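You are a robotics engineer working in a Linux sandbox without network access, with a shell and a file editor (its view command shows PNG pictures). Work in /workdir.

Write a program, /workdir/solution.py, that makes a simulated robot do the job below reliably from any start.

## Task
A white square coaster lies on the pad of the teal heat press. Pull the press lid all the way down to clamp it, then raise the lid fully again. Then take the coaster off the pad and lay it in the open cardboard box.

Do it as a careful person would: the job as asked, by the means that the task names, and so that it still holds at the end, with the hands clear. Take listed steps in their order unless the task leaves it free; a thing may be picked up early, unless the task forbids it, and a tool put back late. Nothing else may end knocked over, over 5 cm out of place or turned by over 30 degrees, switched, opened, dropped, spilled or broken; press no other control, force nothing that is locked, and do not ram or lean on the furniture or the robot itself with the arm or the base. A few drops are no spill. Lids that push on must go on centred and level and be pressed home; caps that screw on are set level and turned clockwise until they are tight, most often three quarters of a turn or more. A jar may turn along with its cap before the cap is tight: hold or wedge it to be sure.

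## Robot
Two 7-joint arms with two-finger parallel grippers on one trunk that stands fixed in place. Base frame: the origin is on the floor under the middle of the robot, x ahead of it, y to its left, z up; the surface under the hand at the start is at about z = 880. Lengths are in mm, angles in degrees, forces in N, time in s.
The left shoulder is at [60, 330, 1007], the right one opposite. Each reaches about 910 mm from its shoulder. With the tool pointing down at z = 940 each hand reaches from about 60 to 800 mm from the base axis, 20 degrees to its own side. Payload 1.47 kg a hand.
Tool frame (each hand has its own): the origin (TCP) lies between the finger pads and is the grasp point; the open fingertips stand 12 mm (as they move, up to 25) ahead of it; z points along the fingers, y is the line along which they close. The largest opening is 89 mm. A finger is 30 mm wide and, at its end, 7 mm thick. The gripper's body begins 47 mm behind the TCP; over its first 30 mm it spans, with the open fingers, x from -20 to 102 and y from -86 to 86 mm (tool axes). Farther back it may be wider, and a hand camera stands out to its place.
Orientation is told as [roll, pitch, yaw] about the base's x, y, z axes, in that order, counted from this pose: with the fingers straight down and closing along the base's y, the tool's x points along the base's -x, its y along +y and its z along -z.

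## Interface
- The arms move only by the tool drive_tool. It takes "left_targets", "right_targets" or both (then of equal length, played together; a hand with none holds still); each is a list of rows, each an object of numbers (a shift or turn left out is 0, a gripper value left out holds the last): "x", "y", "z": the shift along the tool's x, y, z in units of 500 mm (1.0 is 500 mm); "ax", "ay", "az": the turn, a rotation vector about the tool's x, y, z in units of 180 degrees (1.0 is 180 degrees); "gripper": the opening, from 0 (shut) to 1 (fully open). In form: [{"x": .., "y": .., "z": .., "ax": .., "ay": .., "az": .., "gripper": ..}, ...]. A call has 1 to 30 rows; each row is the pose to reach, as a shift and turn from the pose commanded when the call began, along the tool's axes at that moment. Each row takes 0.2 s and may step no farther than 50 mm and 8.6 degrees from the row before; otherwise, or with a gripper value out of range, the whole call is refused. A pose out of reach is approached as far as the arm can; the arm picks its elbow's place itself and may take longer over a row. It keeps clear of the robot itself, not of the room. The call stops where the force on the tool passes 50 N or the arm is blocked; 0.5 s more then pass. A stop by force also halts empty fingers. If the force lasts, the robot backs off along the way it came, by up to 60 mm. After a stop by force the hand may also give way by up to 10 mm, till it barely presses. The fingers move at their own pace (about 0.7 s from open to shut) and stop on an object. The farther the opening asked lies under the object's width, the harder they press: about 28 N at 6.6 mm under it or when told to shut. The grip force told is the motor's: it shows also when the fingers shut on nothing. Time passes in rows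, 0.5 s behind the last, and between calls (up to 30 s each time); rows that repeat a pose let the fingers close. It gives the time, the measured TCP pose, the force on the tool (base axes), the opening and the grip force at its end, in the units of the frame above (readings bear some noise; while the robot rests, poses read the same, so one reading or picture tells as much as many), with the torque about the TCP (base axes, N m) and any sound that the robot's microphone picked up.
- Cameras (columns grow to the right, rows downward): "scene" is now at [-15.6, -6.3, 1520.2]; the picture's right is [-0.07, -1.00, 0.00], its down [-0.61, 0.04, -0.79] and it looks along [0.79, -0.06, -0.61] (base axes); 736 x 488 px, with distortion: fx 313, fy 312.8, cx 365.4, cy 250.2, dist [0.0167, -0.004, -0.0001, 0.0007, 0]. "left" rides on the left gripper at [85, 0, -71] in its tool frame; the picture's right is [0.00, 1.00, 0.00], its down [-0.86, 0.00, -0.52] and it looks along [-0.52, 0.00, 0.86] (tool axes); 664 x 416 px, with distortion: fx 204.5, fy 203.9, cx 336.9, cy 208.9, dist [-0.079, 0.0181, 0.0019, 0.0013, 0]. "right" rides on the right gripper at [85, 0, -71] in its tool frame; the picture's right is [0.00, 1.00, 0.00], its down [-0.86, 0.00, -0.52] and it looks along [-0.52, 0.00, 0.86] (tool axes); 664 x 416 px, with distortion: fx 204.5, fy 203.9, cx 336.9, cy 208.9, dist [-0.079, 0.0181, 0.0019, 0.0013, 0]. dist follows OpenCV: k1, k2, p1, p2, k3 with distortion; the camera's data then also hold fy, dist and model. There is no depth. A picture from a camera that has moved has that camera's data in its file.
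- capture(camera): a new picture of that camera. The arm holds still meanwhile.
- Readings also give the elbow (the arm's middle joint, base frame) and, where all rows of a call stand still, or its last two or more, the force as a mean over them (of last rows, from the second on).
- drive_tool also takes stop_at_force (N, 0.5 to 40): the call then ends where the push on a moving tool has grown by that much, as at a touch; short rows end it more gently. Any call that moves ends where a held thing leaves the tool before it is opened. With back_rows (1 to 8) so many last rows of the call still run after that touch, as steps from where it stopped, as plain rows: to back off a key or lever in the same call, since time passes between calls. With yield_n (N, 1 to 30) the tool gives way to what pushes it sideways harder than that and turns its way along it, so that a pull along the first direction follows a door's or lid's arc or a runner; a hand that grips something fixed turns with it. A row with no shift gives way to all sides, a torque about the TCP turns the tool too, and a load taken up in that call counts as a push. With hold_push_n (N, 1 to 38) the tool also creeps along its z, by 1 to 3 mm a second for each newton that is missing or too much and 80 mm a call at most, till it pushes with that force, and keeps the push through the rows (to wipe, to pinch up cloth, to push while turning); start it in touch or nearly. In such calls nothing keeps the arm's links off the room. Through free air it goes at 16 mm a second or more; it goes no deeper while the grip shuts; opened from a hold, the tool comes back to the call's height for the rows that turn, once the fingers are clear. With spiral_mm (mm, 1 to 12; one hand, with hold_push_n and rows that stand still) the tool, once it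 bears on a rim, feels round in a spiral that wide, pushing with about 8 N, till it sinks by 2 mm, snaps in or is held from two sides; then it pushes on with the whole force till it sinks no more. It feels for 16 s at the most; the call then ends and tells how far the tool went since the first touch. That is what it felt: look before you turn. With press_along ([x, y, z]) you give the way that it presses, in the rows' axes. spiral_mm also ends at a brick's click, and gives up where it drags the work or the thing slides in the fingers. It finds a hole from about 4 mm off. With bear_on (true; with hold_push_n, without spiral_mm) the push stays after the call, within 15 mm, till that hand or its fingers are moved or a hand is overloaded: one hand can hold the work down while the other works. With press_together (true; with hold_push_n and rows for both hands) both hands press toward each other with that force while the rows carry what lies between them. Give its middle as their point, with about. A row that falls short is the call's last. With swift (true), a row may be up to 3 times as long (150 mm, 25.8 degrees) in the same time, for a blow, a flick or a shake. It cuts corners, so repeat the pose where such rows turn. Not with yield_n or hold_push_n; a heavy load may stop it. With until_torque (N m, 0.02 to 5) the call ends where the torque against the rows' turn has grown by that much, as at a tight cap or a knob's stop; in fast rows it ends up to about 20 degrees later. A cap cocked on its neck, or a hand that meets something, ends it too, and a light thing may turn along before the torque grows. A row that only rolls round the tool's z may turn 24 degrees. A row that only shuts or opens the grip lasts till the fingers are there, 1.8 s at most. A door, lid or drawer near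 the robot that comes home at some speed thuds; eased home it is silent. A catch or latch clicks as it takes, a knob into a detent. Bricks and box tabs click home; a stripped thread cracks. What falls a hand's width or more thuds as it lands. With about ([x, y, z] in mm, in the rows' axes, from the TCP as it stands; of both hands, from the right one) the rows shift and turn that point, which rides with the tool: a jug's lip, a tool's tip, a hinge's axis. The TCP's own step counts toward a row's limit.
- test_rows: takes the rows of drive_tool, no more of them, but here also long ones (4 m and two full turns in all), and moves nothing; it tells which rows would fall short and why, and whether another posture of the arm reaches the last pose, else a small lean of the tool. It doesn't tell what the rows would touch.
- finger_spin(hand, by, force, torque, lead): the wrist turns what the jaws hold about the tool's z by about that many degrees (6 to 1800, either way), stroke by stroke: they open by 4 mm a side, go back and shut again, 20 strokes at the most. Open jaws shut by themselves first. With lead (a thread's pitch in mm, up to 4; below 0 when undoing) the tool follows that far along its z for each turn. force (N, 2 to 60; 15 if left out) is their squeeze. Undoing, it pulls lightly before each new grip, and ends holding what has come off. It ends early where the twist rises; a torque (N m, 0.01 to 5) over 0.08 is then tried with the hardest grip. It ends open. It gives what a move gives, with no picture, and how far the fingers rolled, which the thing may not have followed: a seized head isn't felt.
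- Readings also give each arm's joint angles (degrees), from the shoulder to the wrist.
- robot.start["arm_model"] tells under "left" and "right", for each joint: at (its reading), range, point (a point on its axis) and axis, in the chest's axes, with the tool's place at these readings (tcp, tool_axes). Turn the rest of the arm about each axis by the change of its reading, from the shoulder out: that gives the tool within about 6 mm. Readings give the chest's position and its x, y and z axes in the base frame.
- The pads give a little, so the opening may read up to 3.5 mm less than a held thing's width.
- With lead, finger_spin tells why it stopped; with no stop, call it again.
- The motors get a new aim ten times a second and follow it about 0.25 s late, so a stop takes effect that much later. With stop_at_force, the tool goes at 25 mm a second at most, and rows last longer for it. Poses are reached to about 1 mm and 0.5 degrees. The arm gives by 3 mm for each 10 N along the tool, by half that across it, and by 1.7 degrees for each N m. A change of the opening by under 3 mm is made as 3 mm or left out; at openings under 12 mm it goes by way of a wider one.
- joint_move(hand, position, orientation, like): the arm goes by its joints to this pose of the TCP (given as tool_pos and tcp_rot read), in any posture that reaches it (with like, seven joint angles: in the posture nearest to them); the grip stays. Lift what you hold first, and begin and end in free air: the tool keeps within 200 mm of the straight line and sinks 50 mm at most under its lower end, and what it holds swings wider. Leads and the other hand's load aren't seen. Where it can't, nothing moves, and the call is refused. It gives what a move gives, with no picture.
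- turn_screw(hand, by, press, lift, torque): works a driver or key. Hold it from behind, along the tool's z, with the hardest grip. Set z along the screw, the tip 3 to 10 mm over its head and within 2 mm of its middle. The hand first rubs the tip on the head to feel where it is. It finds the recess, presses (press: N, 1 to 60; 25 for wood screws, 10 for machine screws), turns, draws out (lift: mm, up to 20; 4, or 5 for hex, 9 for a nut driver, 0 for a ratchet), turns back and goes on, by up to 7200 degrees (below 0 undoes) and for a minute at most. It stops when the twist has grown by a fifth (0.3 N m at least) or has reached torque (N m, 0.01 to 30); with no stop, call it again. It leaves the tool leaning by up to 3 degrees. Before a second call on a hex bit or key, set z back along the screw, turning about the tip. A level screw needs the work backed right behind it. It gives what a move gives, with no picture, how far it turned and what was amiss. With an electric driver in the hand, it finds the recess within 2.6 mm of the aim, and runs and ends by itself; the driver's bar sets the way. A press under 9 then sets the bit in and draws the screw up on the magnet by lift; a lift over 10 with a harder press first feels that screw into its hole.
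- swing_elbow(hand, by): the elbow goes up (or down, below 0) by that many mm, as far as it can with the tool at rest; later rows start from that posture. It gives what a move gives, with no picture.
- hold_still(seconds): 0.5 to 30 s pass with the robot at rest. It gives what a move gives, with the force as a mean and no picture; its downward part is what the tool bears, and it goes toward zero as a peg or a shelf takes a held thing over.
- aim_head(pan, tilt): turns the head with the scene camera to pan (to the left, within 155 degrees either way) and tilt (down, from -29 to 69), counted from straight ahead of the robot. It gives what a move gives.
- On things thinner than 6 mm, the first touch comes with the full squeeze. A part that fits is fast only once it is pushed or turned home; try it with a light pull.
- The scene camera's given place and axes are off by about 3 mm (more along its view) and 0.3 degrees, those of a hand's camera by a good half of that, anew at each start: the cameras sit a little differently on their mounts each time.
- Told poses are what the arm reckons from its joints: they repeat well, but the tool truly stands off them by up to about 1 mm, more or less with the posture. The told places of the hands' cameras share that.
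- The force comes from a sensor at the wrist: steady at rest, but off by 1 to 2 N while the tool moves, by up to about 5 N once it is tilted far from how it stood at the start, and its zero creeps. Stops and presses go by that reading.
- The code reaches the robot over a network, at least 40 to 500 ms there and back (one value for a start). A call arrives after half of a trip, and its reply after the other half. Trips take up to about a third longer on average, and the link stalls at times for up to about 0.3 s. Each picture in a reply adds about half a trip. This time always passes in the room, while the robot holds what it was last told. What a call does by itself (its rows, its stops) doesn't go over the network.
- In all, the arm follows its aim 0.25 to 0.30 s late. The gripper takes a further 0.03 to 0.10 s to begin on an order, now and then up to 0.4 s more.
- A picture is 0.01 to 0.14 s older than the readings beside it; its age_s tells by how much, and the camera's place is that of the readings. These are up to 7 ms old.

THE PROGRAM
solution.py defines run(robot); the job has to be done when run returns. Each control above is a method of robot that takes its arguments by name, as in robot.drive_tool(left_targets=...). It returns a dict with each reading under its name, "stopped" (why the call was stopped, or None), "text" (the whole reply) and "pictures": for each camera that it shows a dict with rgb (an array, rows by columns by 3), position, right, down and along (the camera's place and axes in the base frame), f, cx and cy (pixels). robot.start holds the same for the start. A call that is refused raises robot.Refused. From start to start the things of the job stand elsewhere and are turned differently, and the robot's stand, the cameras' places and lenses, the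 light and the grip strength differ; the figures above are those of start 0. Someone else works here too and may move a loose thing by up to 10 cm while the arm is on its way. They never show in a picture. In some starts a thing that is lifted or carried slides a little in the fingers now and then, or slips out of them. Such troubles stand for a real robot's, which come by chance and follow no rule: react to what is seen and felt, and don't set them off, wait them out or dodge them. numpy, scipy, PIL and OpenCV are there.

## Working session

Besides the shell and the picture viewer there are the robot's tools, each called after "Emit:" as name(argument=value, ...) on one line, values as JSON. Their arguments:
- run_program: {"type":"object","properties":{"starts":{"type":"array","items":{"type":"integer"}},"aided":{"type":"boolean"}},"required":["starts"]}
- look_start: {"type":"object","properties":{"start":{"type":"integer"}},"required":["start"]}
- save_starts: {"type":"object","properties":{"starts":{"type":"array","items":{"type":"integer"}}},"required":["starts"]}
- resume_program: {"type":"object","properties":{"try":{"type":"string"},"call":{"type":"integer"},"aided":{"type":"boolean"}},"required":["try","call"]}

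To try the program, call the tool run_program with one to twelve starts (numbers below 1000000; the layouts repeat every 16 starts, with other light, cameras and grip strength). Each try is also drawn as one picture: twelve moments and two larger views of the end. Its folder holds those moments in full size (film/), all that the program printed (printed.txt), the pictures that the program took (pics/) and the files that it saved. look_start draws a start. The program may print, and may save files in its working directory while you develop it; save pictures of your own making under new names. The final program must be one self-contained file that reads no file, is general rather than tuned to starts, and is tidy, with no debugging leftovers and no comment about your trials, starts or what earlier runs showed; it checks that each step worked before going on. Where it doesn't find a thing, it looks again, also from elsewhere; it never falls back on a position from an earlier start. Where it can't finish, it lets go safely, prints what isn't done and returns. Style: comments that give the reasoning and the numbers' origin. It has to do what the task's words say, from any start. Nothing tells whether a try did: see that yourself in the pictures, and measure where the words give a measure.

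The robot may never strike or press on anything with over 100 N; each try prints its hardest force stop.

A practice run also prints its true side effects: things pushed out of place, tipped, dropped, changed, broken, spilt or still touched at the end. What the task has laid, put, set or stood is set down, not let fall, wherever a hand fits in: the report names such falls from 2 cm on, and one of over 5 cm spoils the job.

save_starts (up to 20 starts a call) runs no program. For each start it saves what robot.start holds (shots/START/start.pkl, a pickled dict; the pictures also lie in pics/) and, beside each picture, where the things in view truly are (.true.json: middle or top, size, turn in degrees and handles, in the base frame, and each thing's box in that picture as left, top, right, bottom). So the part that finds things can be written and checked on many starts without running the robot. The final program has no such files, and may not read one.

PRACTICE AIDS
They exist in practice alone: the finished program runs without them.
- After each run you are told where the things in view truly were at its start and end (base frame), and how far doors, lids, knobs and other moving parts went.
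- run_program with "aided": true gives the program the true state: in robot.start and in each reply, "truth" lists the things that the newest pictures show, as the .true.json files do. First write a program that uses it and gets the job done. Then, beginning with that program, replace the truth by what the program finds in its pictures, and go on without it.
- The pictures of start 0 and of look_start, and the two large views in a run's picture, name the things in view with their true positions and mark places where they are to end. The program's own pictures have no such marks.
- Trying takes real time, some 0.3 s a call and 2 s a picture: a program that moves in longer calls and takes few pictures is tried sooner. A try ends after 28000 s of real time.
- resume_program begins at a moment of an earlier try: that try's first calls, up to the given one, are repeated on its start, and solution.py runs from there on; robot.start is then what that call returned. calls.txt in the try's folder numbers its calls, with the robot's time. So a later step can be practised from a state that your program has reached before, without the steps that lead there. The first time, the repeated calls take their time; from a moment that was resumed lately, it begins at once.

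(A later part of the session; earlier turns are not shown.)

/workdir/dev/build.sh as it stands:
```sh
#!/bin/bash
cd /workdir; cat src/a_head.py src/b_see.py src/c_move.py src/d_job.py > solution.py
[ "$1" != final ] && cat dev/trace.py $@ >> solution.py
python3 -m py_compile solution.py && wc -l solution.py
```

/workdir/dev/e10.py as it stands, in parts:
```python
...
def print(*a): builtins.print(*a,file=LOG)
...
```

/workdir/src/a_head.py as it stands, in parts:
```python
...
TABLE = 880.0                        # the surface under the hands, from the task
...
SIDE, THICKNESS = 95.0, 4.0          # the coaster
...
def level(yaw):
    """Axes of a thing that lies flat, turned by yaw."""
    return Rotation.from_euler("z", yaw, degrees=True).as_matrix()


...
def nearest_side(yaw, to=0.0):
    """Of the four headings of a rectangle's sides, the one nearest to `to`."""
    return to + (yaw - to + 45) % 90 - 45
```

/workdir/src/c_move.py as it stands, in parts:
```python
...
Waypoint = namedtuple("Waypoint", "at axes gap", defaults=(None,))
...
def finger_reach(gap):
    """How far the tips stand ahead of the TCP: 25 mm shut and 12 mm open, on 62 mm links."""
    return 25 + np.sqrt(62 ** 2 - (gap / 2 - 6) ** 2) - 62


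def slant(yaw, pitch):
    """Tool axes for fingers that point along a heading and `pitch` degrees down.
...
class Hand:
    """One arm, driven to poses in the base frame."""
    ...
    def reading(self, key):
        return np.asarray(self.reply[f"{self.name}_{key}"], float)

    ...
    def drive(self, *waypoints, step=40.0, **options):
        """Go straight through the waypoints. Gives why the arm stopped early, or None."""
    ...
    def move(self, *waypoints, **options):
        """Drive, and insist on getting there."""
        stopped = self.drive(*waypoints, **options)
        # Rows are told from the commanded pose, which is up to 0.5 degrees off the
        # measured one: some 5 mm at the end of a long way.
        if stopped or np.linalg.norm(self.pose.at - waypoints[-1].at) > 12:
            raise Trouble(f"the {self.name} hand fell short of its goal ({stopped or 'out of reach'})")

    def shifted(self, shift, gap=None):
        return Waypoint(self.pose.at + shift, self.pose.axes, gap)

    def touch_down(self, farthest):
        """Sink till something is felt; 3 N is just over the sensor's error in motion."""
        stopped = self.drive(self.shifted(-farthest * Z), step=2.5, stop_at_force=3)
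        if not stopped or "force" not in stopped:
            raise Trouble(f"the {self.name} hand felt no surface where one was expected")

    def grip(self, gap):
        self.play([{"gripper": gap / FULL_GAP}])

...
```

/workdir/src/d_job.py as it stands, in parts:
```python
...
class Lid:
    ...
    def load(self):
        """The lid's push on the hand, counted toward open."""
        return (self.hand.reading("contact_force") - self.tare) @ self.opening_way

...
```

Emit:
run_program(starts=[64,66,67,68,69,70,71,74], aided=true)

```text
start 64: the program crashed; ended at 54 s after 41 calls; force stops 0; side effects: coaster was dropped, not set down; picture: runs/017_start64/film.png
truly, at the start (base frame, mm): heat press lid middle [615.0, 170.0, 1148.0], turned to 65.0 degrees (shut 0.0, open 65.0); coaster with transfer middle [540.0, 170.0, 957.0], turned 0.0 degrees; mailer top [415.0, -128.0, 884.0], turned -149.0 degrees; badge press lever middle [424.0, 555.0, 1183.0], turned to -0.0 degrees (shut 0.0, open 70.0); heat press  switch middle [338.0, 280.0, 913.0], turned to -0.0 degrees (shut 0.0, open 38.0); sticker pouch middle [300.0, -370.0, 882.0], turned -91.0 degrees; badge press upper die middle [430.0, 600.0, 1008.0], slid to -0.0 (shut 0.0, open 46.0); impulse sealer bar middle [608.0, -440.0, 997.0], turned to -0.0 degrees (shut 0.0, open 18.0); sticker pouch middle [300.0, -500.0, 882.0], turned -86.0 degrees; open mailer box middle [415.0, -128.0, 905.0], turned -149.0 degrees; impulse sealer timer knob middle [461.0, -550.0, 909.0], turned to 0.0 degrees (shut 0.0, open 270.0); heat press middle [550.0, 170.0, 945.0], turned -90.0 degrees; impulse sealer middle [570.0, -450.0, 922.0], turned -90.0 degrees
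truly, at the end (base frame, mm): heat press lid middle [615.0, 170.0, 1147.0], turned to 64.8 degrees (shut 0.0, open 65.0); coaster with transfer middle [525.0, -44.0, 882.0], turned 119.0 degrees; mailer top [414.0, -129.0, 884.0], turned -149.0 degrees; open mailer box middle [414.0, -129.0, 905.0], turned -149.0 degrees; heat press middle [550.0, 170.0, 945.0], turned -90.0 degrees; badge press lever middle [424.0, 555.0, 1183.0], turned to -0.0 degrees (shut 0.0, open 70.0); heat press  switch middle [338.0, 280.0, 913.0], turned to -0.0 degrees (shut 0.0, open 38.0); badge press upper die middle [430.0, 600.0, 1008.0], slid to -0.0 (shut 0.0, open 46.0); heat press plug middle [821.0, 170.0, 1150.0], turned -90.0 degrees; sticker pouch middle [300.0, -370.0, 882.0], turned -91.0 degrees
truly, parts that move: heat press lid turns from 0 (shut) to 65 (open) degrees: 65 at the start, 64.8 to 65 on the way, 64.8 at the end; badge press lever turns from 0 (shut) to 70 (open) degrees: -0 at the start, -0 to -0 on the way, -0 at the end; heat press  switch turns from 0 (shut) to 38 (open) degrees: -0 at the start, -0 to -0 on the way, -0 at the end; badge press upper die slides from 0 (shut) to 46 (open) mm: -0 at the start, -0 to -0 on the way, -0 at the end; impulse sealer bar turns from 0 (shut) to 18 (open) degrees: -0 at the start, -0 to -0 on the way, -0 at the end; impulse sealer timer knob turns from 0 (shut) to 270 (open) degrees: 0 at the start, 0 to 0 on the way, 0 at the end
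Traceback (most recent call last):
  File "solution.py", line 1179, in run
    def run(robot): _run(_Spy(robot))
                    ~~~~^^^^^^^^^^^^^
  File "solution.py", line 1127, in run
    job.do()
    ~~~~~~^^
  File "solution.py", line 1105, in do
    self.attempt(self.move_coaster, self.carrier.recover)
    ~~~~~~~~~~~~^^^^^^^^^^^^^^^^^^^^^^^^^^^^^^^^^^^^^^^^^
  File "solution.py", line 1039, in attempt
    return step()
  File "solution.py", line 1096, in move_coaster
    box = carrier.set_in()
  File "solution.py", line 937, in set_in
    self.hand.move(Waypoint(self.hand.pose.at + self.pad.axes @ [-30, -150, 0],
    ~~~~~~~~~~~~~~^^^^^^^^^^^^^^^^^^^^^^^^^^^^^^^^^^^^^^^^^^^^^^^^^^^^^^^^^^^^^
  File "solution.py", line 1195, in _mv
    if self.holding: return _move(self,*w,**o)
       ^^^^^^^^^^^^
AttributeError: 'Hand' object has no attribute 'holding'

start 66: the program crashed; ended at 56 s after 44 calls; force stops 0; side effects: coaster was dropped, not set down; picture: runs/017_start66/film.png
truly, at the start (base frame, mm): heat press lid middle [615.0, 220.0, 1148.0], turned to 65.0 degrees (shut 0.0, open 65.0); coaster with transfer middle [540.0, 220.0, 957.0], turned 0.0 degrees; mailer top [544.0, -100.0, 884.0], turned 13.0 degrees; badge press lever middle [424.0, 605.0, 1183.0], turned to -0.0 degrees (shut 0.0, open 70.0); heat press  switch middle [338.0, 330.0, 913.0], turned to -0.0 degrees (shut 0.0, open 38.0); sticker pouch middle [300.0, -320.0, 882.0], turned -91.0 degrees; sticker pouch middle [300.0, -450.0, 882.0], turned -86.0 degrees; impulse sealer bar middle [608.0, -390.0, 997.0], turned to -0.0 degrees (shut 0.0, open 18.0); impulse sealer timer knob middle [461.0, -500.0, 909.0], turned to 0.0 degrees (shut 0.0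, open 270.0); heat press middle [550.0, 220.0, 945.0], turned -90.0 degrees; badge press upper die middle [430.0, 650.0, 1008.0], slid to -0.0 (shut 0.0, open 46.0); impulse sealer middle [570.0, -400.0, 922.0], turned -90.0 degrees
truly, at the end (base frame, mm): heat press lid middle [615.0, 220.0, 1147.0], turned to 64.8 degrees (shut 0.0, open 65.0); coaster with transfer middle [489.0, 8.0, 882.0], turned 105.0 degrees; mailer top [545.0, -105.0, 884.0], turned 15.0 degrees; open mailer box middle [545.0, -105.0, 905.0], turned 15.0 degrees; badge press lever middle [424.0, 605.0, 1183.0], turned to -0.0 degrees (shut 0.0, open 70.0); heat press middle [550.0, 220.0, 945.0], turned -90.0 degrees; heat press  switch middle [338.0, 330.0, 913.0], turned to -0.0 degrees (shut 0.0, open 38.0); badge press upper die middle [430.0, 650.0, 1008.0], slid to -0.0 (shut 0.0, open 46.0); sticker pouch middle [300.0, -320.0, 882.0], turned -91.0 degrees; heat press plug middle [821.0, 220.0, 1150.0], turned -90.0 degrees; impulse sealer bar middle [608.0, -390.0, 997.0], turned to -0.0 degrees (shut 0.0, open 18.0)
truly, parts that move: heat press lid turns from 0 (shut) to 65 (open) degrees: 65 at the start, 64.8 to 65 on the way, 64.8 at the end; badge press lever turns from 0 (shut) to 70 (open) degrees: -0 at the start, -0 to -0 on the way, -0 at the end; heat press  switch turns from 0 (shut) to 38 (open) degrees: -0 at the start, -0 to -0 on the way, -0 at the end; impulse sealer bar turns from 0 (shut) to 18 (open) degrees: -0 at the start, -0 to -0 on the way, -0 at the end; impulse sealer timer knob turns from 0 (shut) to 270 (open) degrees: 0 at the start, 0 to 0 on the way, 0 at the end; badge press upper die slides from 0 (shut) to 46 (open) mm: -0 at the start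, -0 to -0 on the way, -0 at the end
Traceback (most recent call last):
  File "solution.py", line 1179, in run
    def run(robot): _run(_Spy(robot))
                    ~~~~^^^^^^^^^^^^^
  File "solution.py", line 1127, in run
    job.do()
    ~~~~~~^^
  File "solution.py", line 1105, in do
    self.attempt(self.move_coaster, self.carrier.recover)
    ~~~~~~~~~~~~^^^^^^^^^^^^^^^^^^^^^^^^^^^^^^^^^^^^^^^^^
  File "solution.py", line 1039, in attempt
    return step()
  File "solution.py", line 1096, in move_coaster
    box = carrier.set_in()
  File "solution.py", line 940, in set_in
    self.hover(self.head.box or self.head.find_box(), rim + 45)
    ~~~~~~~~~~^^^^^^^^^^^^^^^^^^^^^^^^^^^^^^^^^^^^^^^^^^^^^^^^^
  File "solution.py", line 931, in hover
    self.hand.move(self.held_over(wall - self.FOOT_ROOM * level(yaw)[:, 0] + height * Z, yaw), step=30)
    ~~~~~~~~~~~~~~^^^^^^^^^^^^^^^^^^^^^^^^^^^^^^^^^^^^^^^^^^^^^^^^^^^^^^^^^^^^^^^^^^^^^^^^^^^^^^^^^^^^^
  File "solution.py", line 1195, in _mv
    if self.holding: return _move(self,*w,**o)
       ^^^^^^^^^^^^
AttributeError: 'Hand' object has no attribute 'holding'

start 67: the program crashed; ended at 53 s after 42 calls; force stops 0; side effects: coaster is still touched; picture: runs/017_start67/film.png
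truly, at the start (base frame, mm): heat press lid middle [615.0, 120.0, 1148.0], turned to 65.0 degrees (shut 0.0, open 65.0); coaster with transfer middle [540.0, 120.0, 957.0], turned 0.0 degrees; mailer top [299.0, -204.0, 884.0], turned -137.0 degrees; badge press lever middle [424.0, 505.0, 1183.0], turned to -0.0 degrees (shut 0.0, open 70.0); badge press upper die middle [430.0, 550.0, 1008.0], slid to -0.0 (shut 0.0, open 46.0); heat press  switch middle [338.0, 230.0, 913.0], turned to -0.0 degrees (shut 0.0, open 38.0); open mailer box middle [299.0, -204.0, 905.0], turned -137.0 degrees; sticker pouch middle [300.0, -420.0, 882.0], turned -91.0 degrees; impulse sealer bar middle [608.0, -490.0, 997.0], turned to -0.0 degrees (shut 0.0, open 18.0); sticker pouch middle [300.0, -550.0, 882.0], turned -86.0 degrees; impulse sealer middle [570.0, -500.0, 922.0], turned -90.0 degrees; impulse sealer timer knob middle [461.0, -600.0, 909.0], turned to 0.0 degrees (shut 0.0, open 270.0); heat press middle [550.0, 120.0, 945.0], turned -90.0 degrees
truly, at the end (base frame, mm): heat press lid middle [615.0, 120.0, 1147.0], turned to 64.7 degrees (shut 0.0, open 65.0); coaster with transfer middle [490.0, 72.0, 1002.0], turned 11.0 degrees; mailer top [299.0, -204.0, 884.0], turned -137.0 degrees; heat press middle [550.0, 120.0, 945.0], turned -90.0 degrees; badge press lever middle [424.0, 505.0, 1183.0], turned to -0.0 degrees (shut 0.0, open 70.0); heat press  switch middle [338.0, 230.0, 913.0], turned to -0.0 degrees (shut 0.0, open 38.0); open mailer box middle [299.0, -204.0, 905.0], turned -137.0 degrees; heat press plug middle [821.0, 120.0, 1150.0], turned -90.0 degrees; badge press upper die middle [430.0, 550.0, 1008.0], slid to -0.0 (shut 0.0, open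 46.0)
truly, parts that move: heat press lid turns from 0 (shut) to 65 (open) degrees: 65 at the start, 64.7 to 65 on the way, 64.7 at the end; badge press lever turns from 0 (shut) to 70 (open) degrees: -0 at the start, -0 to -0 on the way, -0 at the end; badge press upper die slides from 0 (shut) to 46 (open) mm: -0 at the start, -0 to -0 on the way, -0 at the end; heat press  switch turns from 0 (shut) to 38 (open) degrees: -0 at the start, -0 to -0 on the way, -0 at the end; impulse sealer bar turns from 0 (shut) to 18 (open) degrees: -0 at the start, -0 to -0 on the way, -0 at the end; impulse sealer timer knob turns from 0 (shut) to 270 (open) degrees: 0 at the start, 0 to 0 on the way, 0 at the end
Traceback (most recent call last):
  File "solution.py", line 1179, in run
    def run(robot): _run(_Spy(robot))
                    ~~~~^^^^^^^^^^^^^
  File "solution.py", line 1127, in run
    job.do()
    ~~~~~~^^
  File "solution.py", line 1105, in do
    self.attempt(self.move_coaster, self.carrier.recover)
    ~~~~~~~~~~~~^^^^^^^^^^^^^^^^^^^^^^^^^^^^^^^^^^^^^^^^^
  File "solution.py", line 1039, in attempt
    return step()
  File "solution.py", line 1096, in move_coaster
    box = carrier.set_in()
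  File "solution.py", line 937, in set_in
    self.hand.move(Waypoint(self.hand.pose.at + self.pad.axes @ [-30, -150, 0],
    ~~~~~~~~~~~~~~^^^^^^^^^^^^^^^^^^^^^^^^^^^^^^^^^^^^^^^^^^^^^^^^^^^^^^^^^^^^^
  File "solution.py", line 1195, in _mv
    if self.holding: return _move(self,*w,**o)
       ^^^^^^^^^^^^
AttributeError: 'Hand' object has no attribute 'holding'

start 68: the program crashed; ended at 53 s after 37 calls; force stops 0; side effects: coaster was dropped, not set down; picture: runs/017_start68/film.png
truly, at the start (base frame, mm): heat press lid middle [615.0, 120.0, 1148.0], turned to 65.0 degrees (shut 0.0, open 65.0); coaster with transfer middle [540.0, 120.0, 957.0], turned 0.0 degrees; mailer top [529.0, -152.0, 884.0], turned -11.0 degrees; badge press lever middle [424.0, 505.0, 1183.0], turned to -0.0 degrees (shut 0.0, open 70.0); badge press upper die middle [430.0, 550.0, 1008.0], slid to -0.0 (shut 0.0, open 46.0); heat press  switch middle [338.0, 230.0, 913.0], turned to -0.0 degrees (shut 0.0, open 38.0); sticker pouch middle [300.0, -420.0, 882.0], turned -91.0 degrees; impulse sealer bar middle [608.0, -490.0, 997.0], turned to -0.0 degrees (shut 0.0, open 18.0); sticker pouch middle [300.0, -550.0, 882.0], turned -86.0 degrees; open mailer box middle [529.0, -152.0, 905.0], turned -11.0 degrees; impulse sealer middle [570.0, -500.0, 922.0], turned -90.0 degrees; impulse sealer timer knob middle [461.0, -600.0, 909.0], turned to 0.0 degrees (shut 0.0, open 270.0); heat press middle [550.0, 120.0, 945.0], turned -90.0 degrees
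truly, at the end (base frame, mm): heat press lid middle [615.0, 120.0, 1147.0], turned to 64.8 degrees (shut 0.0, open 65.0); coaster with transfer middle [547.0, -157.0, 886.0], turned -13.0 degrees; mailer top [529.0, -152.0, 884.0], turned -11.0 degrees; open mailer box middle [529.0, -152.0, 905.0], turned -11.0 degrees; badge press lever middle [424.0, 505.0, 1183.0], turned to -0.0 degrees (shut 0.0, open 70.0); heat press middle [550.0, 120.0, 945.0], turned -90.0 degrees; impulse sealer bar middle [608.0, -490.0, 997.0], turned to -0.0 degrees (shut 0.0, open 18.0); impulse sealer middle [570.0, -500.0, 922.0], turned -90.0 degrees; heat press plug middle [821.0, 120.0, 1150.0], turned -90.0 degrees; badge press upper die middle [430.0, 550.0, 1008.0], slid to -0.0 (shut 0.0, open 46.0); sticker pouch middle [300.0, -420.0, 882.0], turned -91.0 degrees; impulse sealer cord middle [787.0, -500.0, 973.0]; heat press  switch middle [338.0, 230.0, 913.0], turned to -0.0 degrees (shut 0.0, open 38.0); impulse sealer plug middle [821.0, -500.0, 1150.0], turned -90.0 degrees
truly, parts that move: heat press lid turns from 0 (shut) to 65 (open) degrees: 65 at the start, 64.8 to 65 on the way, 64.8 at the end; badge press lever turns from 0 (shut) to 70 (open) degrees: -0 at the start, -0 to -0 on the way, -0 at the end; badge press upper die slides from 0 (shut) to 46 (open) mm: -0 at the start, -0 to -0 on the way, -0 at the end; heat press  switch turns from 0 (shut) to 38 (open) degrees: -0 at the start, -0 to -0 on the way, -0 at the end; impulse sealer bar turns from 0 (shut) to 18 (open) degrees: -0 at the start, -0 to -0 on the way, -0 at the end; impulse sealer timer knob turns from 0 (shut) to 270 (open) degrees: 0 at the start, 0 to 0 on the way, 0 at the end
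Traceback (most recent call last):
  File "solution.py", line 1179, in run
    def run(robot): _run(_Spy(robot))
                    ~~~~^^^^^^^^^^^^^
  File "solution.py", line 1127, in run
    job.do()
    ~~~~~~^^
  File "solution.py", line 1105, in do
    self.attempt(self.move_coaster, self.carrier.recover)
    ~~~~~~~~~~~~^^^^^^^^^^^^^^^^^^^^^^^^^^^^^^^^^^^^^^^^^
  File "solution.py", line 1039, in attempt
    return step()
  File "solution.py", line 1096, in move_coaster
    box = carrier.set_in()
  File "solution.py", line 940, in set_in
    self.hover(self.head.box or self.head.find_box(), rim + 45)
    ~~~~~~~~~~^^^^^^^^^^^^^^^^^^^^^^^^^^^^^^^^^^^^^^^^^^^^^^^^^
  File "solution.py", line 931, in hover
    self.hand.move(self.held_over(wall - self.FOOT_ROOM * level(yaw)[:, 0] + height * Z, yaw), step=30)
    ~~~~~~~~~~~~~~^^^^^^^^^^^^^^^^^^^^^^^^^^^^^^^^^^^^^^^^^^^^^^^^^^^^^^^^^^^^^^^^^^^^^^^^^^^^^^^^^^^^^
  File "solution.py", line 1195, in _mv
    if self.holding: return _move(self,*w,**o)
       ^^^^^^^^^^^^
AttributeError: 'Hand' object has no attribute 'holding'

start 69: the program ran to its end; ended at 38 s after 32 calls; force stops 0; side effects: none; picture: runs/017_start69/film.png
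truly, at the start (base frame, mm): heat press lid middle [615.0, 220.0, 1148.0], turned to 65.0 degrees (shut 0.0, open 65.0); coaster with transfer middle [540.0, 220.0, 957.0], turned 0.0 degrees; mailer top [272.0, -40.0, 884.0], turned -92.0 degrees; badge press lever middle [424.0, 605.0, 1183.0], turned to -0.0 degrees (shut 0.0, open 70.0); heat press  switch middle [338.0, 330.0, 913.0], turned to -0.0 degrees (shut 0.0, open 38.0); sticker pouch middle [300.0, -320.0, 882.0], turned -91.0 degrees; sticker pouch middle [300.0, -450.0, 882.0], turned -86.0 degrees; impulse sealer bar middle [608.0, -390.0, 997.0], turned to -0.0 degrees (shut 0.0, open 18.0); impulse sealer timer knob middle [461.0, -500.0, 909.0], turned to 0.0 degrees (shut 0.0, open 270.0); badge press upper die middle [430.0, 650.0, 1008.0], slid to -0.0 (shut 0.0, open 46.0); heat press middle [550.0, 220.0, 945.0], turned -90.0 degrees; impulse sealer middle [570.0, -400.0, 922.0], turned -90.0 degrees; open mailer box middle [272.0, -40.0, 905.0], turned -92.0 degrees
truly, at the end (base frame, mm): heat press lid middle [615.0, 220.0, 1148.0], turned to 64.9 degrees (shut 0.0, open 65.0); coaster with transfer middle [592.0, 262.0, 957.0], turned -1.0 degrees; mailer top [272.0, -40.0, 884.0], turned -92.0 degrees; heat press middle [550.0, 220.0, 945.0], turned -90.0 degrees; badge press lever middle [424.0, 605.0, 1183.0], turned to -0.0 degrees (shut 0.0, open 70.0); heat press  switch middle [338.0, 330.0, 913.0], turned to -0.0 degrees (shut 0.0, open 38.0); heat press plug middle [821.0, 220.0, 1150.0], turned -90.0 degrees; badge press upper die middle [430.0, 650.0, 1008.0], slid to -0.0 (shut 0.0, open 46.0); open mailer box middle [272.0, -40.0, 905.0], turned -92.0 degrees
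truly, parts that move: heat press lid turns from 0 (shut) to 65 (open) degrees: 65 at the start, 64.9 to 65 on the way, 64.9 at the end; badge press lever turns from 0 (shut) to 70 (open) degrees: -0 at the start, -0 to -0 on the way, -0 at the end; heat press  switch turns from 0 (shut) to 38 (open) degrees: -0 at the start, -0 to -0 on the way, -0 at the end; impulse sealer bar turns from 0 (shut) to 18 (open) degrees: -0 at the start, -0 to -0 on the way, -0 at the end; impulse sealer timer knob turns from 0 (shut) to 270 (open) degrees: 0 at the start, 0 to 0 on the way, 0 at the end; badge press upper die slides from 0 (shut) to 46 (open) mm: -0 at the start, -0 to -0 on the way, -0 at the end
Trying again: the right hand fell short of its goal (out of reach).
Not done: laying the coaster in the box; the right hand fell short of its goal (out of reach).

start 70: the program crashed; ended at 44 s after 37 calls; force stops 0; side effects: none; picture: runs/017_start70/film.png
truly, at the start (base frame, mm): heat press lid middle [665.0, 220.0, 1148.0], turned to 65.0 degrees (shut 0.0, open 65.0); coaster with transfer middle [590.0, 220.0, 957.0], turned 0.0 degrees; mailer top [373.0, -153.0, 884.0], turned 6.0 degrees; badge press lever middle [474.0, 605.0, 1183.0], turned to -0.0 degrees (shut 0.0, open 70.0); heat press  switch middle [388.0, 330.0, 913.0], turned to -0.0 degrees (shut 0.0, open 38.0); sticker pouch middle [350.0, -320.0, 882.0], turned -91.0 degrees; sticker pouch middle [350.0, -450.0, 882.0], turned -86.0 degrees; open mailer box middle [373.0, -153.0, 905.0], turned 6.0 degrees; impulse sealer timer knob middle [511.0, -500.0, 909.0], turned to 0.0 degrees (shut 0.0, open 270.0); impulse sealer bar middle [658.0, -390.0, 997.0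], turned to -0.0 degrees (shut 0.0, open 18.0); badge press upper die middle [480.0, 650.0, 1008.0], slid to -0.0 (shut 0.0, open 46.0); heat press middle [600.0, 220.0, 945.0], turned -90.0 degrees; impulse sealer middle [620.0, -400.0, 922.0], turned -90.0 degrees
truly, at the end (base frame, mm): heat press lid middle [665.0, 220.0, 1147.0], turned to 64.8 degrees (shut 0.0, open 65.0); coaster with transfer middle [490.0, -50.0, 882.0], turned 32.0 degrees; mailer top [370.0, -154.0, 884.0], turned 7.0 degrees; open mailer box middle [370.0, -154.0, 905.0], turned 7.0 degrees; badge press lever middle [474.0, 605.0, 1183.0], turned to -0.0 degrees (shut 0.0, open 70.0); sticker pouch middle [350.0, -320.0, 882.0], turned -91.0 degrees; heat press middle [600.0, 220.0, 945.0], turned -90.0 degrees; impulse sealer bar middle [658.0, -390.0, 997.0], turned to -0.0 degrees (shut 0.0, open 18.0); impulse sealer middle [620.0, -400.0, 922.0], turned -90.0 degrees; badge press upper die middle [480.0, 650.0, 1008.0], slid to -0.0 (shut 0.0, open 46.0); sticker pouch middle [350.0, -450.0, 882.0], turned -86.0 degrees; heat press  switch middle [388.0, 330.0, 913.0], turned to -0.0 degrees (shut 0.0, open 38.0); impulse sealer timer knob middle [511.0, -500.0, 909.0], turned to 0.0 degrees (shut 0.0, open 270.0)
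truly, parts that move: heat press lid turns from 0 (shut) to 65 (open) degrees: 65 at the start, 64.8 to 65 on the way, 64.8 at the end; badge press lever turns from 0 (shut) to 70 (open) degrees: -0 at the start, -0 to -0 on the way, -0 at the end; heat press  switch turns from 0 (shut) to 38 (open) degrees: -0 at the start, -0 to -0 on the way, -0 at the end; impulse sealer timer knob turns from 0 (shut) to 270 (open) degrees: 0 at the start, 0 to 0 on the way, 0 at the end; impulse sealer bar turns from 0 (shut) to 18 (open) degrees: -0 at the start, -0 to -0 on the way, -0 at the end; badge press upper die slides from 0 (shut) to 46 (open) mm: -0 at the start, -0 to -0 on the way, -0 at the end
Traceback (most recent call last):
  File "solution.py", line 1179, in run
    def run(robot): _run(_Spy(robot))
                    ~~~~^^^^^^^^^^^^^
  File "solution.py", line 1127, in run
    job.do()
    ~~~~~~^^
  File "solution.py", line 1105, in do
    self.attempt(self.move_coaster, self.carrier.recover)
    ~~~~~~~~~~~~^^^^^^^^^^^^^^^^^^^^^^^^^^^^^^^^^^^^^^^^^
  File "solution.py", line 1039, in attempt
    return step()
  File "solution.py", line 1096, in move_coaster
    box = carrier.set_in()
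  File "solution.py", line 940, in set_in
    self.hover(self.head.box or self.head.find_box(), rim + 45)
    ~~~~~~~~~~^^^^^^^^^^^^^^^^^^^^^^^^^^^^^^^^^^^^^^^^^^^^^^^^^
  File "solution.py", line 931, in hover
    self.hand.move(self.held_over(wall - self.FOOT_ROOM * level(yaw)[:, 0] + height * Z, yaw), step=30)
    ~~~~~~~~~~~~~~^^^^^^^^^^^^^^^^^^^^^^^^^^^^^^^^^^^^^^^^^^^^^^^^^^^^^^^^^^^^^^^^^^^^^^^^^^^^^^^^^^^^^
  File "solution.py", line 1195, in _mv
    if self.holding: return _move(self,*w,**o)
       ^^^^^^^^^^^^
AttributeError: 'Hand' object has no attribute 'holding'

start 71: the program crashed; ended at 60 s after 41 calls; force stops 0; side effects: coaster was dropped, not set down; picture: runs/017_start71/film.png
truly, at the start (base frame, mm): heat press lid middle [615.0, 170.0, 1148.0], turned to 65.0 degrees (shut 0.0, open 65.0); coaster with transfer middle [540.0, 170.0, 957.0], turned 0.0 degrees; mailer top [501.0, -93.0, 884.0], turned 93.0 degrees; badge press lever middle [424.0, 555.0, 1183.0], turned to -0.0 degrees (shut 0.0, open 70.0); heat press  switch middle [338.0, 280.0, 913.0], turned to -0.0 degrees (shut 0.0, open 38.0); sticker pouch middle [300.0, -370.0, 882.0], turned -91.0 degrees; badge press upper die middle [430.0, 600.0, 1008.0], slid to -0.0 (shut 0.0, open 46.0); impulse sealer bar middle [608.0, -440.0, 997.0], turned to -0.0 degrees (shut 0.0, open 18.0); sticker pouch middle [300.0, -500.0, 882.0], turned -86.0 degrees; impulse sealer timer knob middle [461.0, -550.0, 909.0], turned to 0.0 degrees (shut 0.0, open 270.0); heat press middle [550.0, 170.0, 945.0], turned -90.0 degrees; impulse sealer middle [570.0, -450.0, 922.0], turned -90.0 degrees; open mailer box middle [501.0, -93.0, 905.0], turned 93.0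 degrees
truly, at the end (base frame, mm): heat press lid middle [615.0, 170.0, 1147.0], turned to 64.8 degrees (shut 0.0, open 65.0); coaster with transfer middle [499.0, -127.0, 886.0], turned 93.0 degrees; mailer top [500.0, -93.0, 884.0], turned 93.0 degrees; open mailer box middle [500.0, -93.0, 905.0], turned 93.0 degrees; heat press middle [550.0, 170.0, 945.0], turned -90.0 degrees; badge press lever middle [424.0, 555.0, 1183.0], turned to -0.0 degrees (shut 0.0, open 70.0); heat press  switch middle [338.0, 280.0, 913.0], turned to -0.0 degrees (shut 0.0, open 38.0); badge press upper die middle [430.0, 600.0, 1008.0], slid to -0.0 (shut 0.0, open 46.0); heat press plug middle [821.0, 170.0, 1150.0], turned -90.0 degrees; sticker pouch middle [300.0, -370.0, 882.0], turned -91.0 degrees
truly, parts that move: heat press lid turns from 0 (shut) to 65 (open) degrees: 65 at the start, 64.8 to 65 on the way, 64.8 at the end; badge press lever turns from 0 (shut) to 70 (open) degrees: -0 at the start, -0 to -0 on the way, -0 at the end; heat press  switch turns from 0 (shut) to 38 (open) degrees: -0 at the start, -0 to -0 on the way, -0 at the end; badge press upper die slides from 0 (shut) to 46 (open) mm: -0 at the start, -0 to -0 on the way, -0 at the end; impulse sealer bar turns from 0 (shut) to 18 (open) degrees: -0 at the start, -0 to -0 on the way, -0 at the end; impulse sealer timer knob turns from 0 (shut) to 270 (open) degrees: 0 at the start, 0 to 0 on the way, 0 at the end
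Traceback (most recent call last):
  File "solution.py", line 1179, in run
    def run(robot): _run(_Spy(robot))
                    ~~~~^^^^^^^^^^^^^
  File "solution.py", line 1127, in run
    job.do()
    ~~~~~~^^
  File "solution.py", line 1105, in do
    self.attempt(self.move_coaster, self.carrier.recover)
    ~~~~~~~~~~~~^^^^^^^^^^^^^^^^^^^^^^^^^^^^^^^^^^^^^^^^^
  File "solution.py", line 1039, in attempt
    return step()
  File "solution.py", line 1096, in move_coaster
    box = carrier.set_in()
  File "solution.py", line 937, in set_in
    self.hand.move(Waypoint(self.hand.pose.at + self.pad.axes @ [-30, -150, 0],
    ~~~~~~~~~~~~~~^^^^^^^^^^^^^^^^^^^^^^^^^^^^^^^^^^^^^^^^^^^^^^^^^^^^^^^^^^^^^
  File "solution.py", line 1195, in _mv
    if self.holding: return _move(self,*w,**o)
       ^^^^^^^^^^^^
AttributeError: 'Hand' object has no attribute 'holding'

start 74: the program crashed; ended at 55 s after 43 calls; force stops 0; side effects: none; picture: runs/017_start74/film.png
truly, at the start (base frame, mm): heat press lid middle [665.0, 220.0, 1148.0], turned to 65.0 degrees (shut 0.0, open 65.0); coaster with transfer middle [590.0, 220.0, 957.0], turned 0.0 degrees; mailer top [443.0, -71.0, 884.0], turned 119.0 degrees; badge press lever middle [474.0, 605.0, 1183.0], turned to -0.0 degrees (shut 0.0, open 70.0); heat press  switch middle [388.0, 330.0, 913.0], turned to -0.0 degrees (shut 0.0, open 38.0); sticker pouch middle [350.0, -320.0, 882.0], turned -91.0 degrees; sticker pouch middle [350.0, -450.0, 882.0], turned -86.0 degrees; impulse sealer timer knob middle [511.0, -500.0, 909.0], turned to 0.0 degrees (shut 0.0, open 270.0); impulse sealer bar middle [658.0, -390.0, 997.0], turned to -0.0 degrees (shut 0.0, open 18.0); badge press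 upper die middle [480.0, 650.0, 1008.0], slid to -0.0 (shut 0.0, open 46.0); heat press middle [600.0, 220.0, 945.0], turned -90.0 degrees; open mailer box middle [443.0, -71.0, 905.0], turned 119.0 degrees; impulse sealer middle [620.0, -400.0, 922.0], turned -90.0 degrees
truly, at the end (base frame, mm): heat press lid middle [665.0, 220.0, 1147.0], turned to 64.8 degrees (shut 0.0, open 65.0); coaster with transfer middle [482.0, -14.0, 932.0], turned -159.0 degrees; mailer top [443.0, -71.0, 884.0], turned 119.0 degrees; open mailer box middle [443.0, -71.0, 905.0], turned 119.0 degrees; badge press lever middle [474.0, 605.0, 1183.0], turned to -0.0 degrees (shut 0.0, open 70.0); heat press middle [600.0, 220.0, 945.0], turned -90.0 degrees; sticker pouch middle [350.0, -320.0, 882.0], turned -91.0 degrees; heat press  switch middle [388.0, 330.0, 913.0], turned to -0.0 degrees (shut 0.0, open 38.0); impulse sealer bar middle [658.0, -390.0, 997.0], turned to -0.0 degrees (shut 0.0, open 18.0); badge press upper die middle [480.0, 650.0, 1008.0], slid to -0.0 (shut 0.0, open 46.0); impulse sealer middle [620.0, -400.0, 922.0], turned -90.0 degrees
truly, parts that move: heat press lid turns from 0 (shut) to 65 (open) degrees: 65 at the start, 64.8 to 65 on the way, 64.8 at the end; badge press lever turns from 0 (shut) to 70 (open) degrees: -0 at the start, -0 to -0 on the way, -0 at the end; heat press  switch turns from 0 (shut) to 38 (open) degrees: -0 at the start, -0 to -0 on the way, -0 at the end; impulse sealer timer knob turns from 0 (shut) to 270 (open) degrees: 0 at the start, 0 to 0 on the way, 0 at the end; impulse sealer bar turns from 0 (shut) to 18 (open) degrees: -0 at the start, -0 to -0 on the way, -0 at the end; badge press upper die slides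 from 0 (shut) to 46 (open) mm: -0 at the start, -0 to -0 on the way, -0 at the end
Traceback (most recent call last):
  File "solution.py", line 1179, in run
    def run(robot): _run(_Spy(robot))
                    ~~~~^^^^^^^^^^^^^
  File "solution.py", line 1127, in run
    job.do()
    ~~~~~~^^
  File "solution.py", line 1105, in do
    self.attempt(self.move_coaster, self.carrier.recover)
    ~~~~~~~~~~~~^^^^^^^^^^^^^^^^^^^^^^^^^^^^^^^^^^^^^^^^^
  File "solution.py", line 1039, in attempt
    return step()
  File "solution.py", line 1096, in move_coaster
    box = carrier.set_in()
  File "solution.py", line 940, in set_in
    self.hover(self.head.box or self.head.find_box(), rim + 45)
    ~~~~~~~~~~^^^^^^^^^^^^^^^^^^^^^^^^^^^^^^^^^^^^^^^^^^^^^^^^^
  File "solution.py", line 931, in hover
    self.hand.move(self.held_over(wall - self.FOOT_ROOM * level(yaw)[:, 0] + height * Z, yaw), step=30)
    ~~~~~~~~~~~~~~^^^^^^^^^^^^^^^^^^^^^^^^^^^^^^^^^^^^^^^^^^^^^^^^^^^^^^^^^^^^^^^^^^^^^^^^^^^^^^^^^^^^^
  File "solution.py", line 1195, in _mv
    if self.holding: return _move(self,*w,**o)
       ^^^^^^^^^^^^
AttributeError: 'Hand' object has no attribute 'holding'
```

```bash
cd /workdir; cut -c1-210 runs/017_start69/log.txt | sed -n '12,60p'; grep -h DROPPED runs/017*/log.txt; ls dev; grep -n "^def \|^class " dev/kin*.py 2>/dev/null
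```

```text
  8 _mv<pick                   t=7.5 r [403.9, 70.7, 1132.8] [35, 0, -90] F [0.0, 0.2, -0.1] gap 0.0  
  9 _mv<view_pad               t=9.3 r [484.3, 216.0, 1051.4] [35, 0, -90] F [0.0, 0.0, -0.1] gap 0.0  
 10 view_pad<bring_to          t= LOOK right co [540.0, 220.0, 957.0] y0.0 t0
        = fit_pad ([538.6, 222.7, 955.7] y-0.2 t0)
        = fit_pad_close ([538.6, 222.7, 955.0] y-0.2 t0)
        = fit_coaster [([539.5, 221.9, 957.0] y-0.2 t0) 1.00]
 11 _mv<slide                  t=10.9 r [536.7, 222.1, 991.0] [35, 0, -90] F [0.1, -0.2, -0.1] gap 0.0  
 12 still_there<slide          t= LOOK right co [592.0, 262.0, 957.0] y-1.0 t0
        = fit_coaster [([539.5, 221.9, 957.0] y-0.2 t0) 0.00]
 13 _mv<slide                  t=12.2 r [535.2, 222.0, 1010.6] [35, 0, -90] F [0.0, -0.1, -0.1] gap 0.0  
 14 _mv<view_pad               t=13.3 r [496.3, 221.5, 1049.4] [35, 0, -90] F [0.1, 0.2, -0.1] gap 0.0  
 15 view_pad<bring_to          t= LOOK right co [592.0, 262.0, 957.0] y-1.0 t0
        = fit_pad ([538.4, 223.2, 956.3] y-0.2 t0)
        = fit_pad_close ([538.4, 223.2, 955.0] y-0.2 t0)
        = fit_coaster [([592.0, 265.3, 957.0] y-1.0 t0) 1.00]
 16 _mv<slide                  t=15.1 r [569.5, 256.7, 1015.7] [35, 0, -90] F [-0.1, 0.0, -0.2] gap 0.0  ['right hand out of reach, approached as far as the arm can: row 3 (row ']
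  TROUBLE the right hand fell short of its goal (out of reach)
 17 back_off<recover           t=16.9 r [547.1, 255.5, 1058.2] [35, 0, -90] F [0.1, 0.1, -0.3] gap 0.0  
 18 back_off<recover           t=17.8 r [547.1, 255.3, 1058.6] [35, 0, -90] F [0.2, 0.0, -0.1] gap 0.0  ['right hand out of reach, approached as far as the arm can: row 1 (row ']
 19 _mv<go_home                t=20.9 r [404.6, 74.3, 1132.8] [35, 0, -90] F [0.0, 0.2, 0.0] gap 0.0  
 20 _mv<go_home                t=24.5 r [327.1, -330.0, 1230.1] [0, 0, 0] F [-0.3, -0.1, 0.2] gap 0.0  
 21 move_coaster<_run_code     t= LOOK right co [592.0, 262.0, 957.0] y-1.0 t0
 22 find_box<move_coaster      t= LOOK scene co [592.0, 262.0, 957.0] y-1.0 t0 box [272.0, -40.0] -92.0
        = fit_box [0.78 ([273.1, -40.2, 884.0] y88.2 t0)]
        = find_box ([273.1, -40.2, 884.0] y88.2 t0)
 23 lies_in<move_coaster       t= LOOK right co [592.0, 262.0, 957.0] y-1.0 t0 box [272.0, -40.0] -92.0
 24 lies_in<move_coaster       t= LOOK scene co [592.0, 262.0, 957.0] y-1.0 t0 box [272.0, -40.0] -92.0
 25 find_coaster<move_coaster  t= LOOK right co [592.0, 262.0, 957.0] y-1.0 t0
 26 find_coaster<move_coaster  t= LOOK scene co [592.0, 262.0, 957.0] y-1.0 t0
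        = fit_coaster [([589.1, 258.0, 957.0] y-0.5 t0) 1.00]
 27 _mv<pick                   t=30.1 r [405.8, 73.7, 1132.5] [35, 0, -90] F [0.0, 0.1, -0.1] gap 0.0  
 28 _mv<view_pad               t=32.9 r [536.4, 256.5, 1053.5] [35, 0, -90] F [-0.1, 0.1, -0.1] gap 0.0  
 29 view_pad<bring_to          t= LOOK right co [592.0, 262.0, 957.0] y-1.0 t0
        = fit_pad ([539.0, 222.6, 956.3] y-0.2 t0)
        = fit_pad_close ([539.0, 222.6, 955.0] y-0.2 t0)
        = fit_coaster [([591.1, 264.5, 957.0] y-0.8 t0) 1.00]
 30 _mv<slide                  t=34.4 r [556.1, 257.4, 1035.1] [35, 0, -90] F [0.0, 0.1, 0.0] gap 0.0  ['right hand out of reach, approached as far as the arm can: row 1 (row ']
  TROUBLE the right hand fell short of its goal (out of reach)
 31 back_off<give_up           t=36.9 r [536.1, 256.8, 1068.2] [35, 0, -90] F [0.1, 0.0, 0.0] gap 0.0  ['right hand out of reach, approached as far as the arm can: row 5 (row ']
 32 back_off<give_up           t=37.8 r [536.2, 256.8, 1068.0] [35, 0, -90] F [0.1, 0.2, -0.2] gap 0.0  
DROPPED at 0.92 [ 457.9   -4.1 1049. ]
DROPPED at 1.04 [ 459.6   28.5 1049. ]
DROPPED at 0.15 [ 479.5   60.  1048.5]
DROPPED at 1.88 [ 569.6 -152.1 1043.3]
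DROPPED at 1.63 [ 456.4  -74.8 1044.9]
DROPPED at 0.87 [ 459.2    2.5 1049.5]
DROPPED at 1.64 [ 481.1  -23.6 1044.2]
base.py
build.sh
data.py
drop.py
e1.py
e10.py
e2.py
e3.py
e4.py
e5.py
e6.py
e7.py
e8.py
e9.py
ed.py
good_016_final.py
good_016_traced.py
k2.py
kin.py
mont.py
ov.py
show.png
show.py
summ.py
t1.py
t2.py
t3.py
t4.py
t5.py
t6.py
trace.py
vis.py
6:class Arm:
```

```bash
cd /workdir; cat dev/kin.py; cat dev/k2.py | head -40; python3 - <<'E'
import pickle,json
s=pickle.load(open('/workdir/shots/0/start.pkl','rb'))
for h in('left','right'):
    print(h); 
    m=s['arm_model'][h]
    for k,v in m.items(): print(' ',k,v)
E
```

```text
import numpy as np, pickle, sys
sys.path.insert(0,'/workdir/dev')
from base import *
ST=pickle.load(open('/workdir/shots/0/start.pkl','rb'))
CH=np.array([0,0,1007.])
class Arm:
    def __init__(s,h,st=ST):
        m=st['arm_model'][h]; s.at=np.array(m['at']); s.rng=np.array(m['range']); s.pt=np.array(m['point'])+CH; s.ax=np.array(m['axis']); s.ax/=np.linalg.norm(s.ax,axis=1)[:,None]
        s.tcp=np.array(m['tcp'])+CH; s.R=np.array(m['tool_axes']).T
    def fk(s,q):
        R=np.eye(3); t=np.zeros(3); P=[];A=[]
        for i in range(7):
            P.append(R@s.pt[i]+t); A.append(R@s.ax[i])
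            r=Rot.from_rotvec(s.ax[i]*np.radians(q[i]-s.at[i])).as_matrix()
            t=R@(s.pt[i]-r@s.pt[i])+t; R=R@r
        return R@s.tcp+t,R@s.R,np.array(P),np.array(A)
    def jac(s,q):
        p,R,P,A=s.fk(q); return p,R,P,np.vstack([np.cross(A,p-P).T/300,A.T])
    def ik(s,p1,R1,q,n=60,w=None):
        q=np.array(q,float)
        for _ in range(n):
            p,R,P,J=s.jac(q)
            e=np.r_[(p1-p)/300,Rot.from_matrix(R1@R.T).as_rotvec()]
            if np.linalg.norm(e)<1e-4: return q,True
            dq=J.T@np.linalg.solve(J@J.T+1e-4*np.eye(6),e); m=np.abs(dq).max()
            q=q+np.degrees(dq)*min(1,.3/m)
        return q,False
    def family(s,p1,R1,q,steps=120):
        out=[]
        for sg in (1,-1):
            qq=q.copy(); prev=None
            for _ in range(steps):
                J=s.jac(qq)[3]; n=np.linalg.svd(J)[2][-1]
                if prev is None: n=n*sg
                elif n@prev<0: n=-n
                prev=n; qq,ok=s.ik(p1,R1,qq+4*n,10)
                if not ok: break
                out.append(qq.copy())
        return out
    def margin(s,q): return min((q-s.rng[:,0]).min(),(s.rng[:,1]-q).min())
    def track(s,q,p1,R1,n=12):
        p0,R0,_,_=s.fk(q); rv=Rot.from_matrix(R0.T@R1).as_rotvec()
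        for i in range(1,n+1): q,ok=s.ik(p0+(p1-p0)*i/n,R0@Rot.from_rotvec(rv*i/n).as_matrix(),q)
        return q,ok
if __name__=='__main__':
    np.set_printoptions(precision=0,suppress=True)
    a=Arm('right'); print(a.fk([70, 33, -43, 86, 66, 60, -175])[0], a.fk([70, 33, -43, 86, 66, 60, -175])[2][3])
    for name,d,sx in [('A near',Y,1),('A far',Y,-1),('B camleft',X,1),('B camright',X,-1),('diag',unit(X+Y),1),('diag-',unit(X+Y),-1)]:
        for c in [(540,120),(590,220)]:
          for al,off in [(50,0),(38,-125),(65,-80)]:
            z=d*cs(al)-Z*sn(al); R=frame(z,sx*np.cross(Z,d)); p=np.array([*c,955.])+d*off-25*z
            q,ok=a.track(a.at,p,R)
            print(name,c,al,ok,q,a.fk(q)[2][3],round(a.margin(q)))
from kin import *
np.set_printoptions(precision=0,suppress=True)
for s in (0,2):
    st=pickle.load(open(f'/workdir/shots/{s}/start.pkl','rb')); a=Arm('left',st); print(s,st['left_elbow'],st['left_joint angles'], a.ax[0])
    for piv in [(705,220,1005),(755,220,1005),(705,120,1005),(755,120,1005)]:
        piv=np.array(piv,float)
        for side in (1,-1):
            q=a.at.copy(); out=[]
            for ang,back in [(65,70),(65,0),(30,0),(0,0)]:
                al=45-20*ang/65; z=np.array([cs(al),0,-sn(al)])
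                q,ok=a.track(q,piv+310*np.array([-cs(ang+6),0,sn(ang+6)])-z*(3+back),frame(z,-side*Y))
                out.append((ok,q.copy(),a.fk(q)[2][3],round(a.margin(q))))
            if min(o[3] for o in out)>-10: print(piv,side,*out[1],'|',*out[3])
left
  at [87.08, -51.3, -32.67, 97.03, -30.96, 125.08, -133.79]
  range [[-175.0, 175.0], [-116.0, 118.0], [-175.0, 175.0], [-3.0, 181.0], [-175.0, 175.0], [-95.0, 178.0], [-175.0, 175.0]]
  point [[60.0, 330.0, 0.0], [60.0, 330.0, 0.0], [48.3, 558.4, 183.2], [78.1, 532.2, 217.7], [274.4, 385.5, 469.1], [274.4, 385.5, 469.1], [327.1, 330.5, 372.2]]
  axis [[0.0, 0.0, -1.0], [0.9987, 0.051, 0.0], [0.0398, -0.7794, -0.6252], [0.8235, 0.38, -0.4213], [-0.5666, 0.5897, -0.5755], [0.7214, 0.6925, -0.0007], [-0.0001, 0.0012, 1.0]]
  slides [False, False, False, False, False, False, False]
  tcp [327.1, 330.4, 222.4]
  tool_axes [[-1.0, -0.0006, -0.0001], [-0.0006, 1.0, -0.0012], [0.0001, -0.0012, -1.0]]
right
  at [60.34, -40.13, -28.43, 99.12, -20.02, 116.03, -151.21]
  range [[-175.0, 175.0], [-116.0, 118.0], [-175.0, 175.0], [-3.0, 181.0], [-175.0, 175.0], [-95.0, 178.0], [-175.0, 175.0]]
  point [[60.0, -330.0, 0.0], [60.0, -330.0, 0.0], [-33.4, -494.1, 224.0], [5.7, -475.8, 253.8], [260.2, -366.1, 469.4], [260.2, -366.1, 469.4], [326.9, -329.6, 372.4]]
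  axis [[0.0, 0.0, 1.0], [-0.869, 0.4948, 0.0], [-0.3189, -0.5601, 0.7645], [-0.584, 0.7515, 0.3069], [0.7876, 0.433, 0.4385], [-0.4815, 0.8765, -0.0008], [0.0, -0.0009, -1.0]]
  slides [False, False, False, False, False, False, False]
  tcp [326.9, -329.7, 222.6]
  tool_axes [[-1.0, 0.0001, 0.0], [0.0001, 1.0, -0.0009], [0.0, -0.0009, -1.0]]
```

```bash
cd /workdir; cat > dev/pinch.py <<'E'

def _run(robot):
    h=Hand(robot,'right')
    h.move(h.shifted(40*Z,89))
    T=lambda:[t for t in robot.capture(camera='right')['truth'] if t['name'].startswith('coaster')][0]
    for chord,close in((80,70),(74,71),(60,0)):
        t=T(); c=np.array(t['centre'],float); a=nearest_side(t['yaw']+45,0)   # heading of a diagonal
        d=level(a)[:,0]
        axes=slant(a+90,90)           # closes across the diagonal
        if abs(a+90)>100: axes=slant(a-90,90)
        # finger edges toward the middle touch
        p=c-d*(SIDE/2**.5-chord/2+15)
        z=TABLE+1+finger_reach(chord)
        h.move(Waypoint(np.array([*p[:2],z+90]),axes,chord+8))
        h.move(Waypoint(np.array([*p[:2],z+8]),axes,chord+8),step=20)
        h.touch_down(20)
        h.move(h.shifted((finger_reach(chord)-finger_reach(chord+8)+1.0)*Z))
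        print('before',T()['centre'],h.gap)
        h.grip(close); t=T(); print('gripped',t['centre'],t['yaw'],h.gap,h.reading('grasp_force'))
        h.drive(h.shifted(20*Z),step=5); t=T(); print('lifted',t['centre'],t['tilt'],h.gap,h.reading('grasp_force'))
        if t['centre'][2]>886:
            h.drive(h.shifted(80*Z),step=10); t=T(); print('high',t['centre'],t['tilt'],h.gap); return
        h.drive(h.shifted(60*Z,89))
E
dev/build.sh dev/pinch.py; tail -3 runs/017_start70/calls.txt | cut -c1-150
```

```text
1202 solution.py
35 42.9 s capture
36 44.0 s drive_tool
37 44.1 s capture
```

Emit:
resume_program(try="017_start70", call=37, aided=true)

```text
start 70: the program ran to its end; ended at 76 s after 34 calls; force stops 0; side effects: mailer tipped; mailer was pushed out of place; picture: runs/018_start70/film.png
truly, at the start (base frame, mm): heat press lid middle [665.0, 220.0, 1148.0], turned to 65.0 degrees (shut 0.0, open 65.0); coaster with transfer middle [590.0, 220.0, 957.0], turned 0.0 degrees; mailer top [373.0, -153.0, 884.0], turned 6.0 degrees; badge press lever middle [474.0, 605.0, 1183.0], turned to -0.0 degrees (shut 0.0, open 70.0); heat press  switch middle [388.0, 330.0, 913.0], turned to -0.0 degrees (shut 0.0, open 38.0); sticker pouch middle [350.0, -320.0, 882.0], turned -91.0 degrees; sticker pouch middle [350.0, -450.0, 882.0], turned -86.0 degrees; open mailer box middle [373.0, -153.0, 905.0], turned 6.0 degrees; impulse sealer timer knob middle [511.0, -500.0, 909.0], turned to 0.0 degrees (shut 0.0, open 270.0); impulse sealer bar middle [658.0, -390.0, 997.0], turned to -0.0 degrees (shut 0.0, open 18.0); badge press upper die middle [480.0, 650.0, 1008.0], slid to -0.0 (shut 0.0, open 46.0); heat press middle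 [600.0, 220.0, 945.0], turned -90.0 degrees; impulse sealer middle [620.0, -400.0, 922.0], turned -90.0 degrees
truly, at the end (base frame, mm): heat press lid middle [665.0, 220.0, 1147.0], turned to 64.8 degrees (shut 0.0, open 65.0); coaster with transfer middle [526.0, -59.0, 882.0], turned 31.0 degrees; mailer top [329.0, -168.0, 928.0], turned -127.0 degrees; open mailer box middle [329.0, -169.0, 907.0], turned -127.0 degrees; badge press lever middle [474.0, 605.0, 1183.0], turned to -0.0 degrees (shut 0.0, open 70.0); heat press middle [600.0, 220.0, 945.0], turned -90.0 degrees; sticker pouch middle [350.0, -324.0, 882.0], turned -92.0 degrees; heat press  switch middle [388.0, 330.0, 913.0], turned to -0.0 degrees (shut 0.0, open 38.0); impulse sealer middle [620.0, -400.0, 922.0], turned -90.0 degrees; impulse sealer bar middle [658.0, -390.0, 997.0], turned to -0.0 degrees (shut 0.0, open 18.0); badge press upper die middle [480.0, 650.0, 1008.0], slid to -0.0 (shut 0.0, open 46.0); sticker pouch middle [350.0, -450.0, 882.0], turned -86.0 degrees
truly, parts that move: heat press lid turns from 0 (shut) to 65 (open) degrees: 65 at the start, 64.8 to 65 on the way, 64.8 at the end; badge press lever turns from 0 (shut) to 70 (open) degrees: -0 at the start, -0 to -0 on the way, -0 at the end; heat press  switch turns from 0 (shut) to 38 (open) degrees: -0 at the start, -0 to -0 on the way, -0 at the end; impulse sealer timer knob turns from 0 (shut) to 270 (open) degrees: 0 at the start, 0 to 0 on the way, 0 at the end; impulse sealer bar turns from 0 (shut) to 18 (open) degrees: -0 at the start, -0 to -0 on the way, -0 at the end; badge press upper die slides from 0 (shut) to 46 (open) mm: -0 at the start, -0 to -0 on the way, -0 at the end
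before [491.0, -50.0, 882.0] 88.9
gripped [496.0, -51.0, 882.0] 33.0 70.3 1.6
lifted [496.0, -51.0, 882.0] 0 69.9 0.0
before [496.0, -51.0, 882.0] 82.5
gripped [496.0, -51.0, 882.0] 33.0 71.1 0.1
lifted [496.0, -51.0, 882.0] 0 71.1 0.0
before [496.0, -51.0, 882.0] 68.0
gripped [526.0, -59.0, 882.0] 31.0 0.0 23.1
lifted [526.0, -59.0, 882.0] 0 0.0 22.7
```

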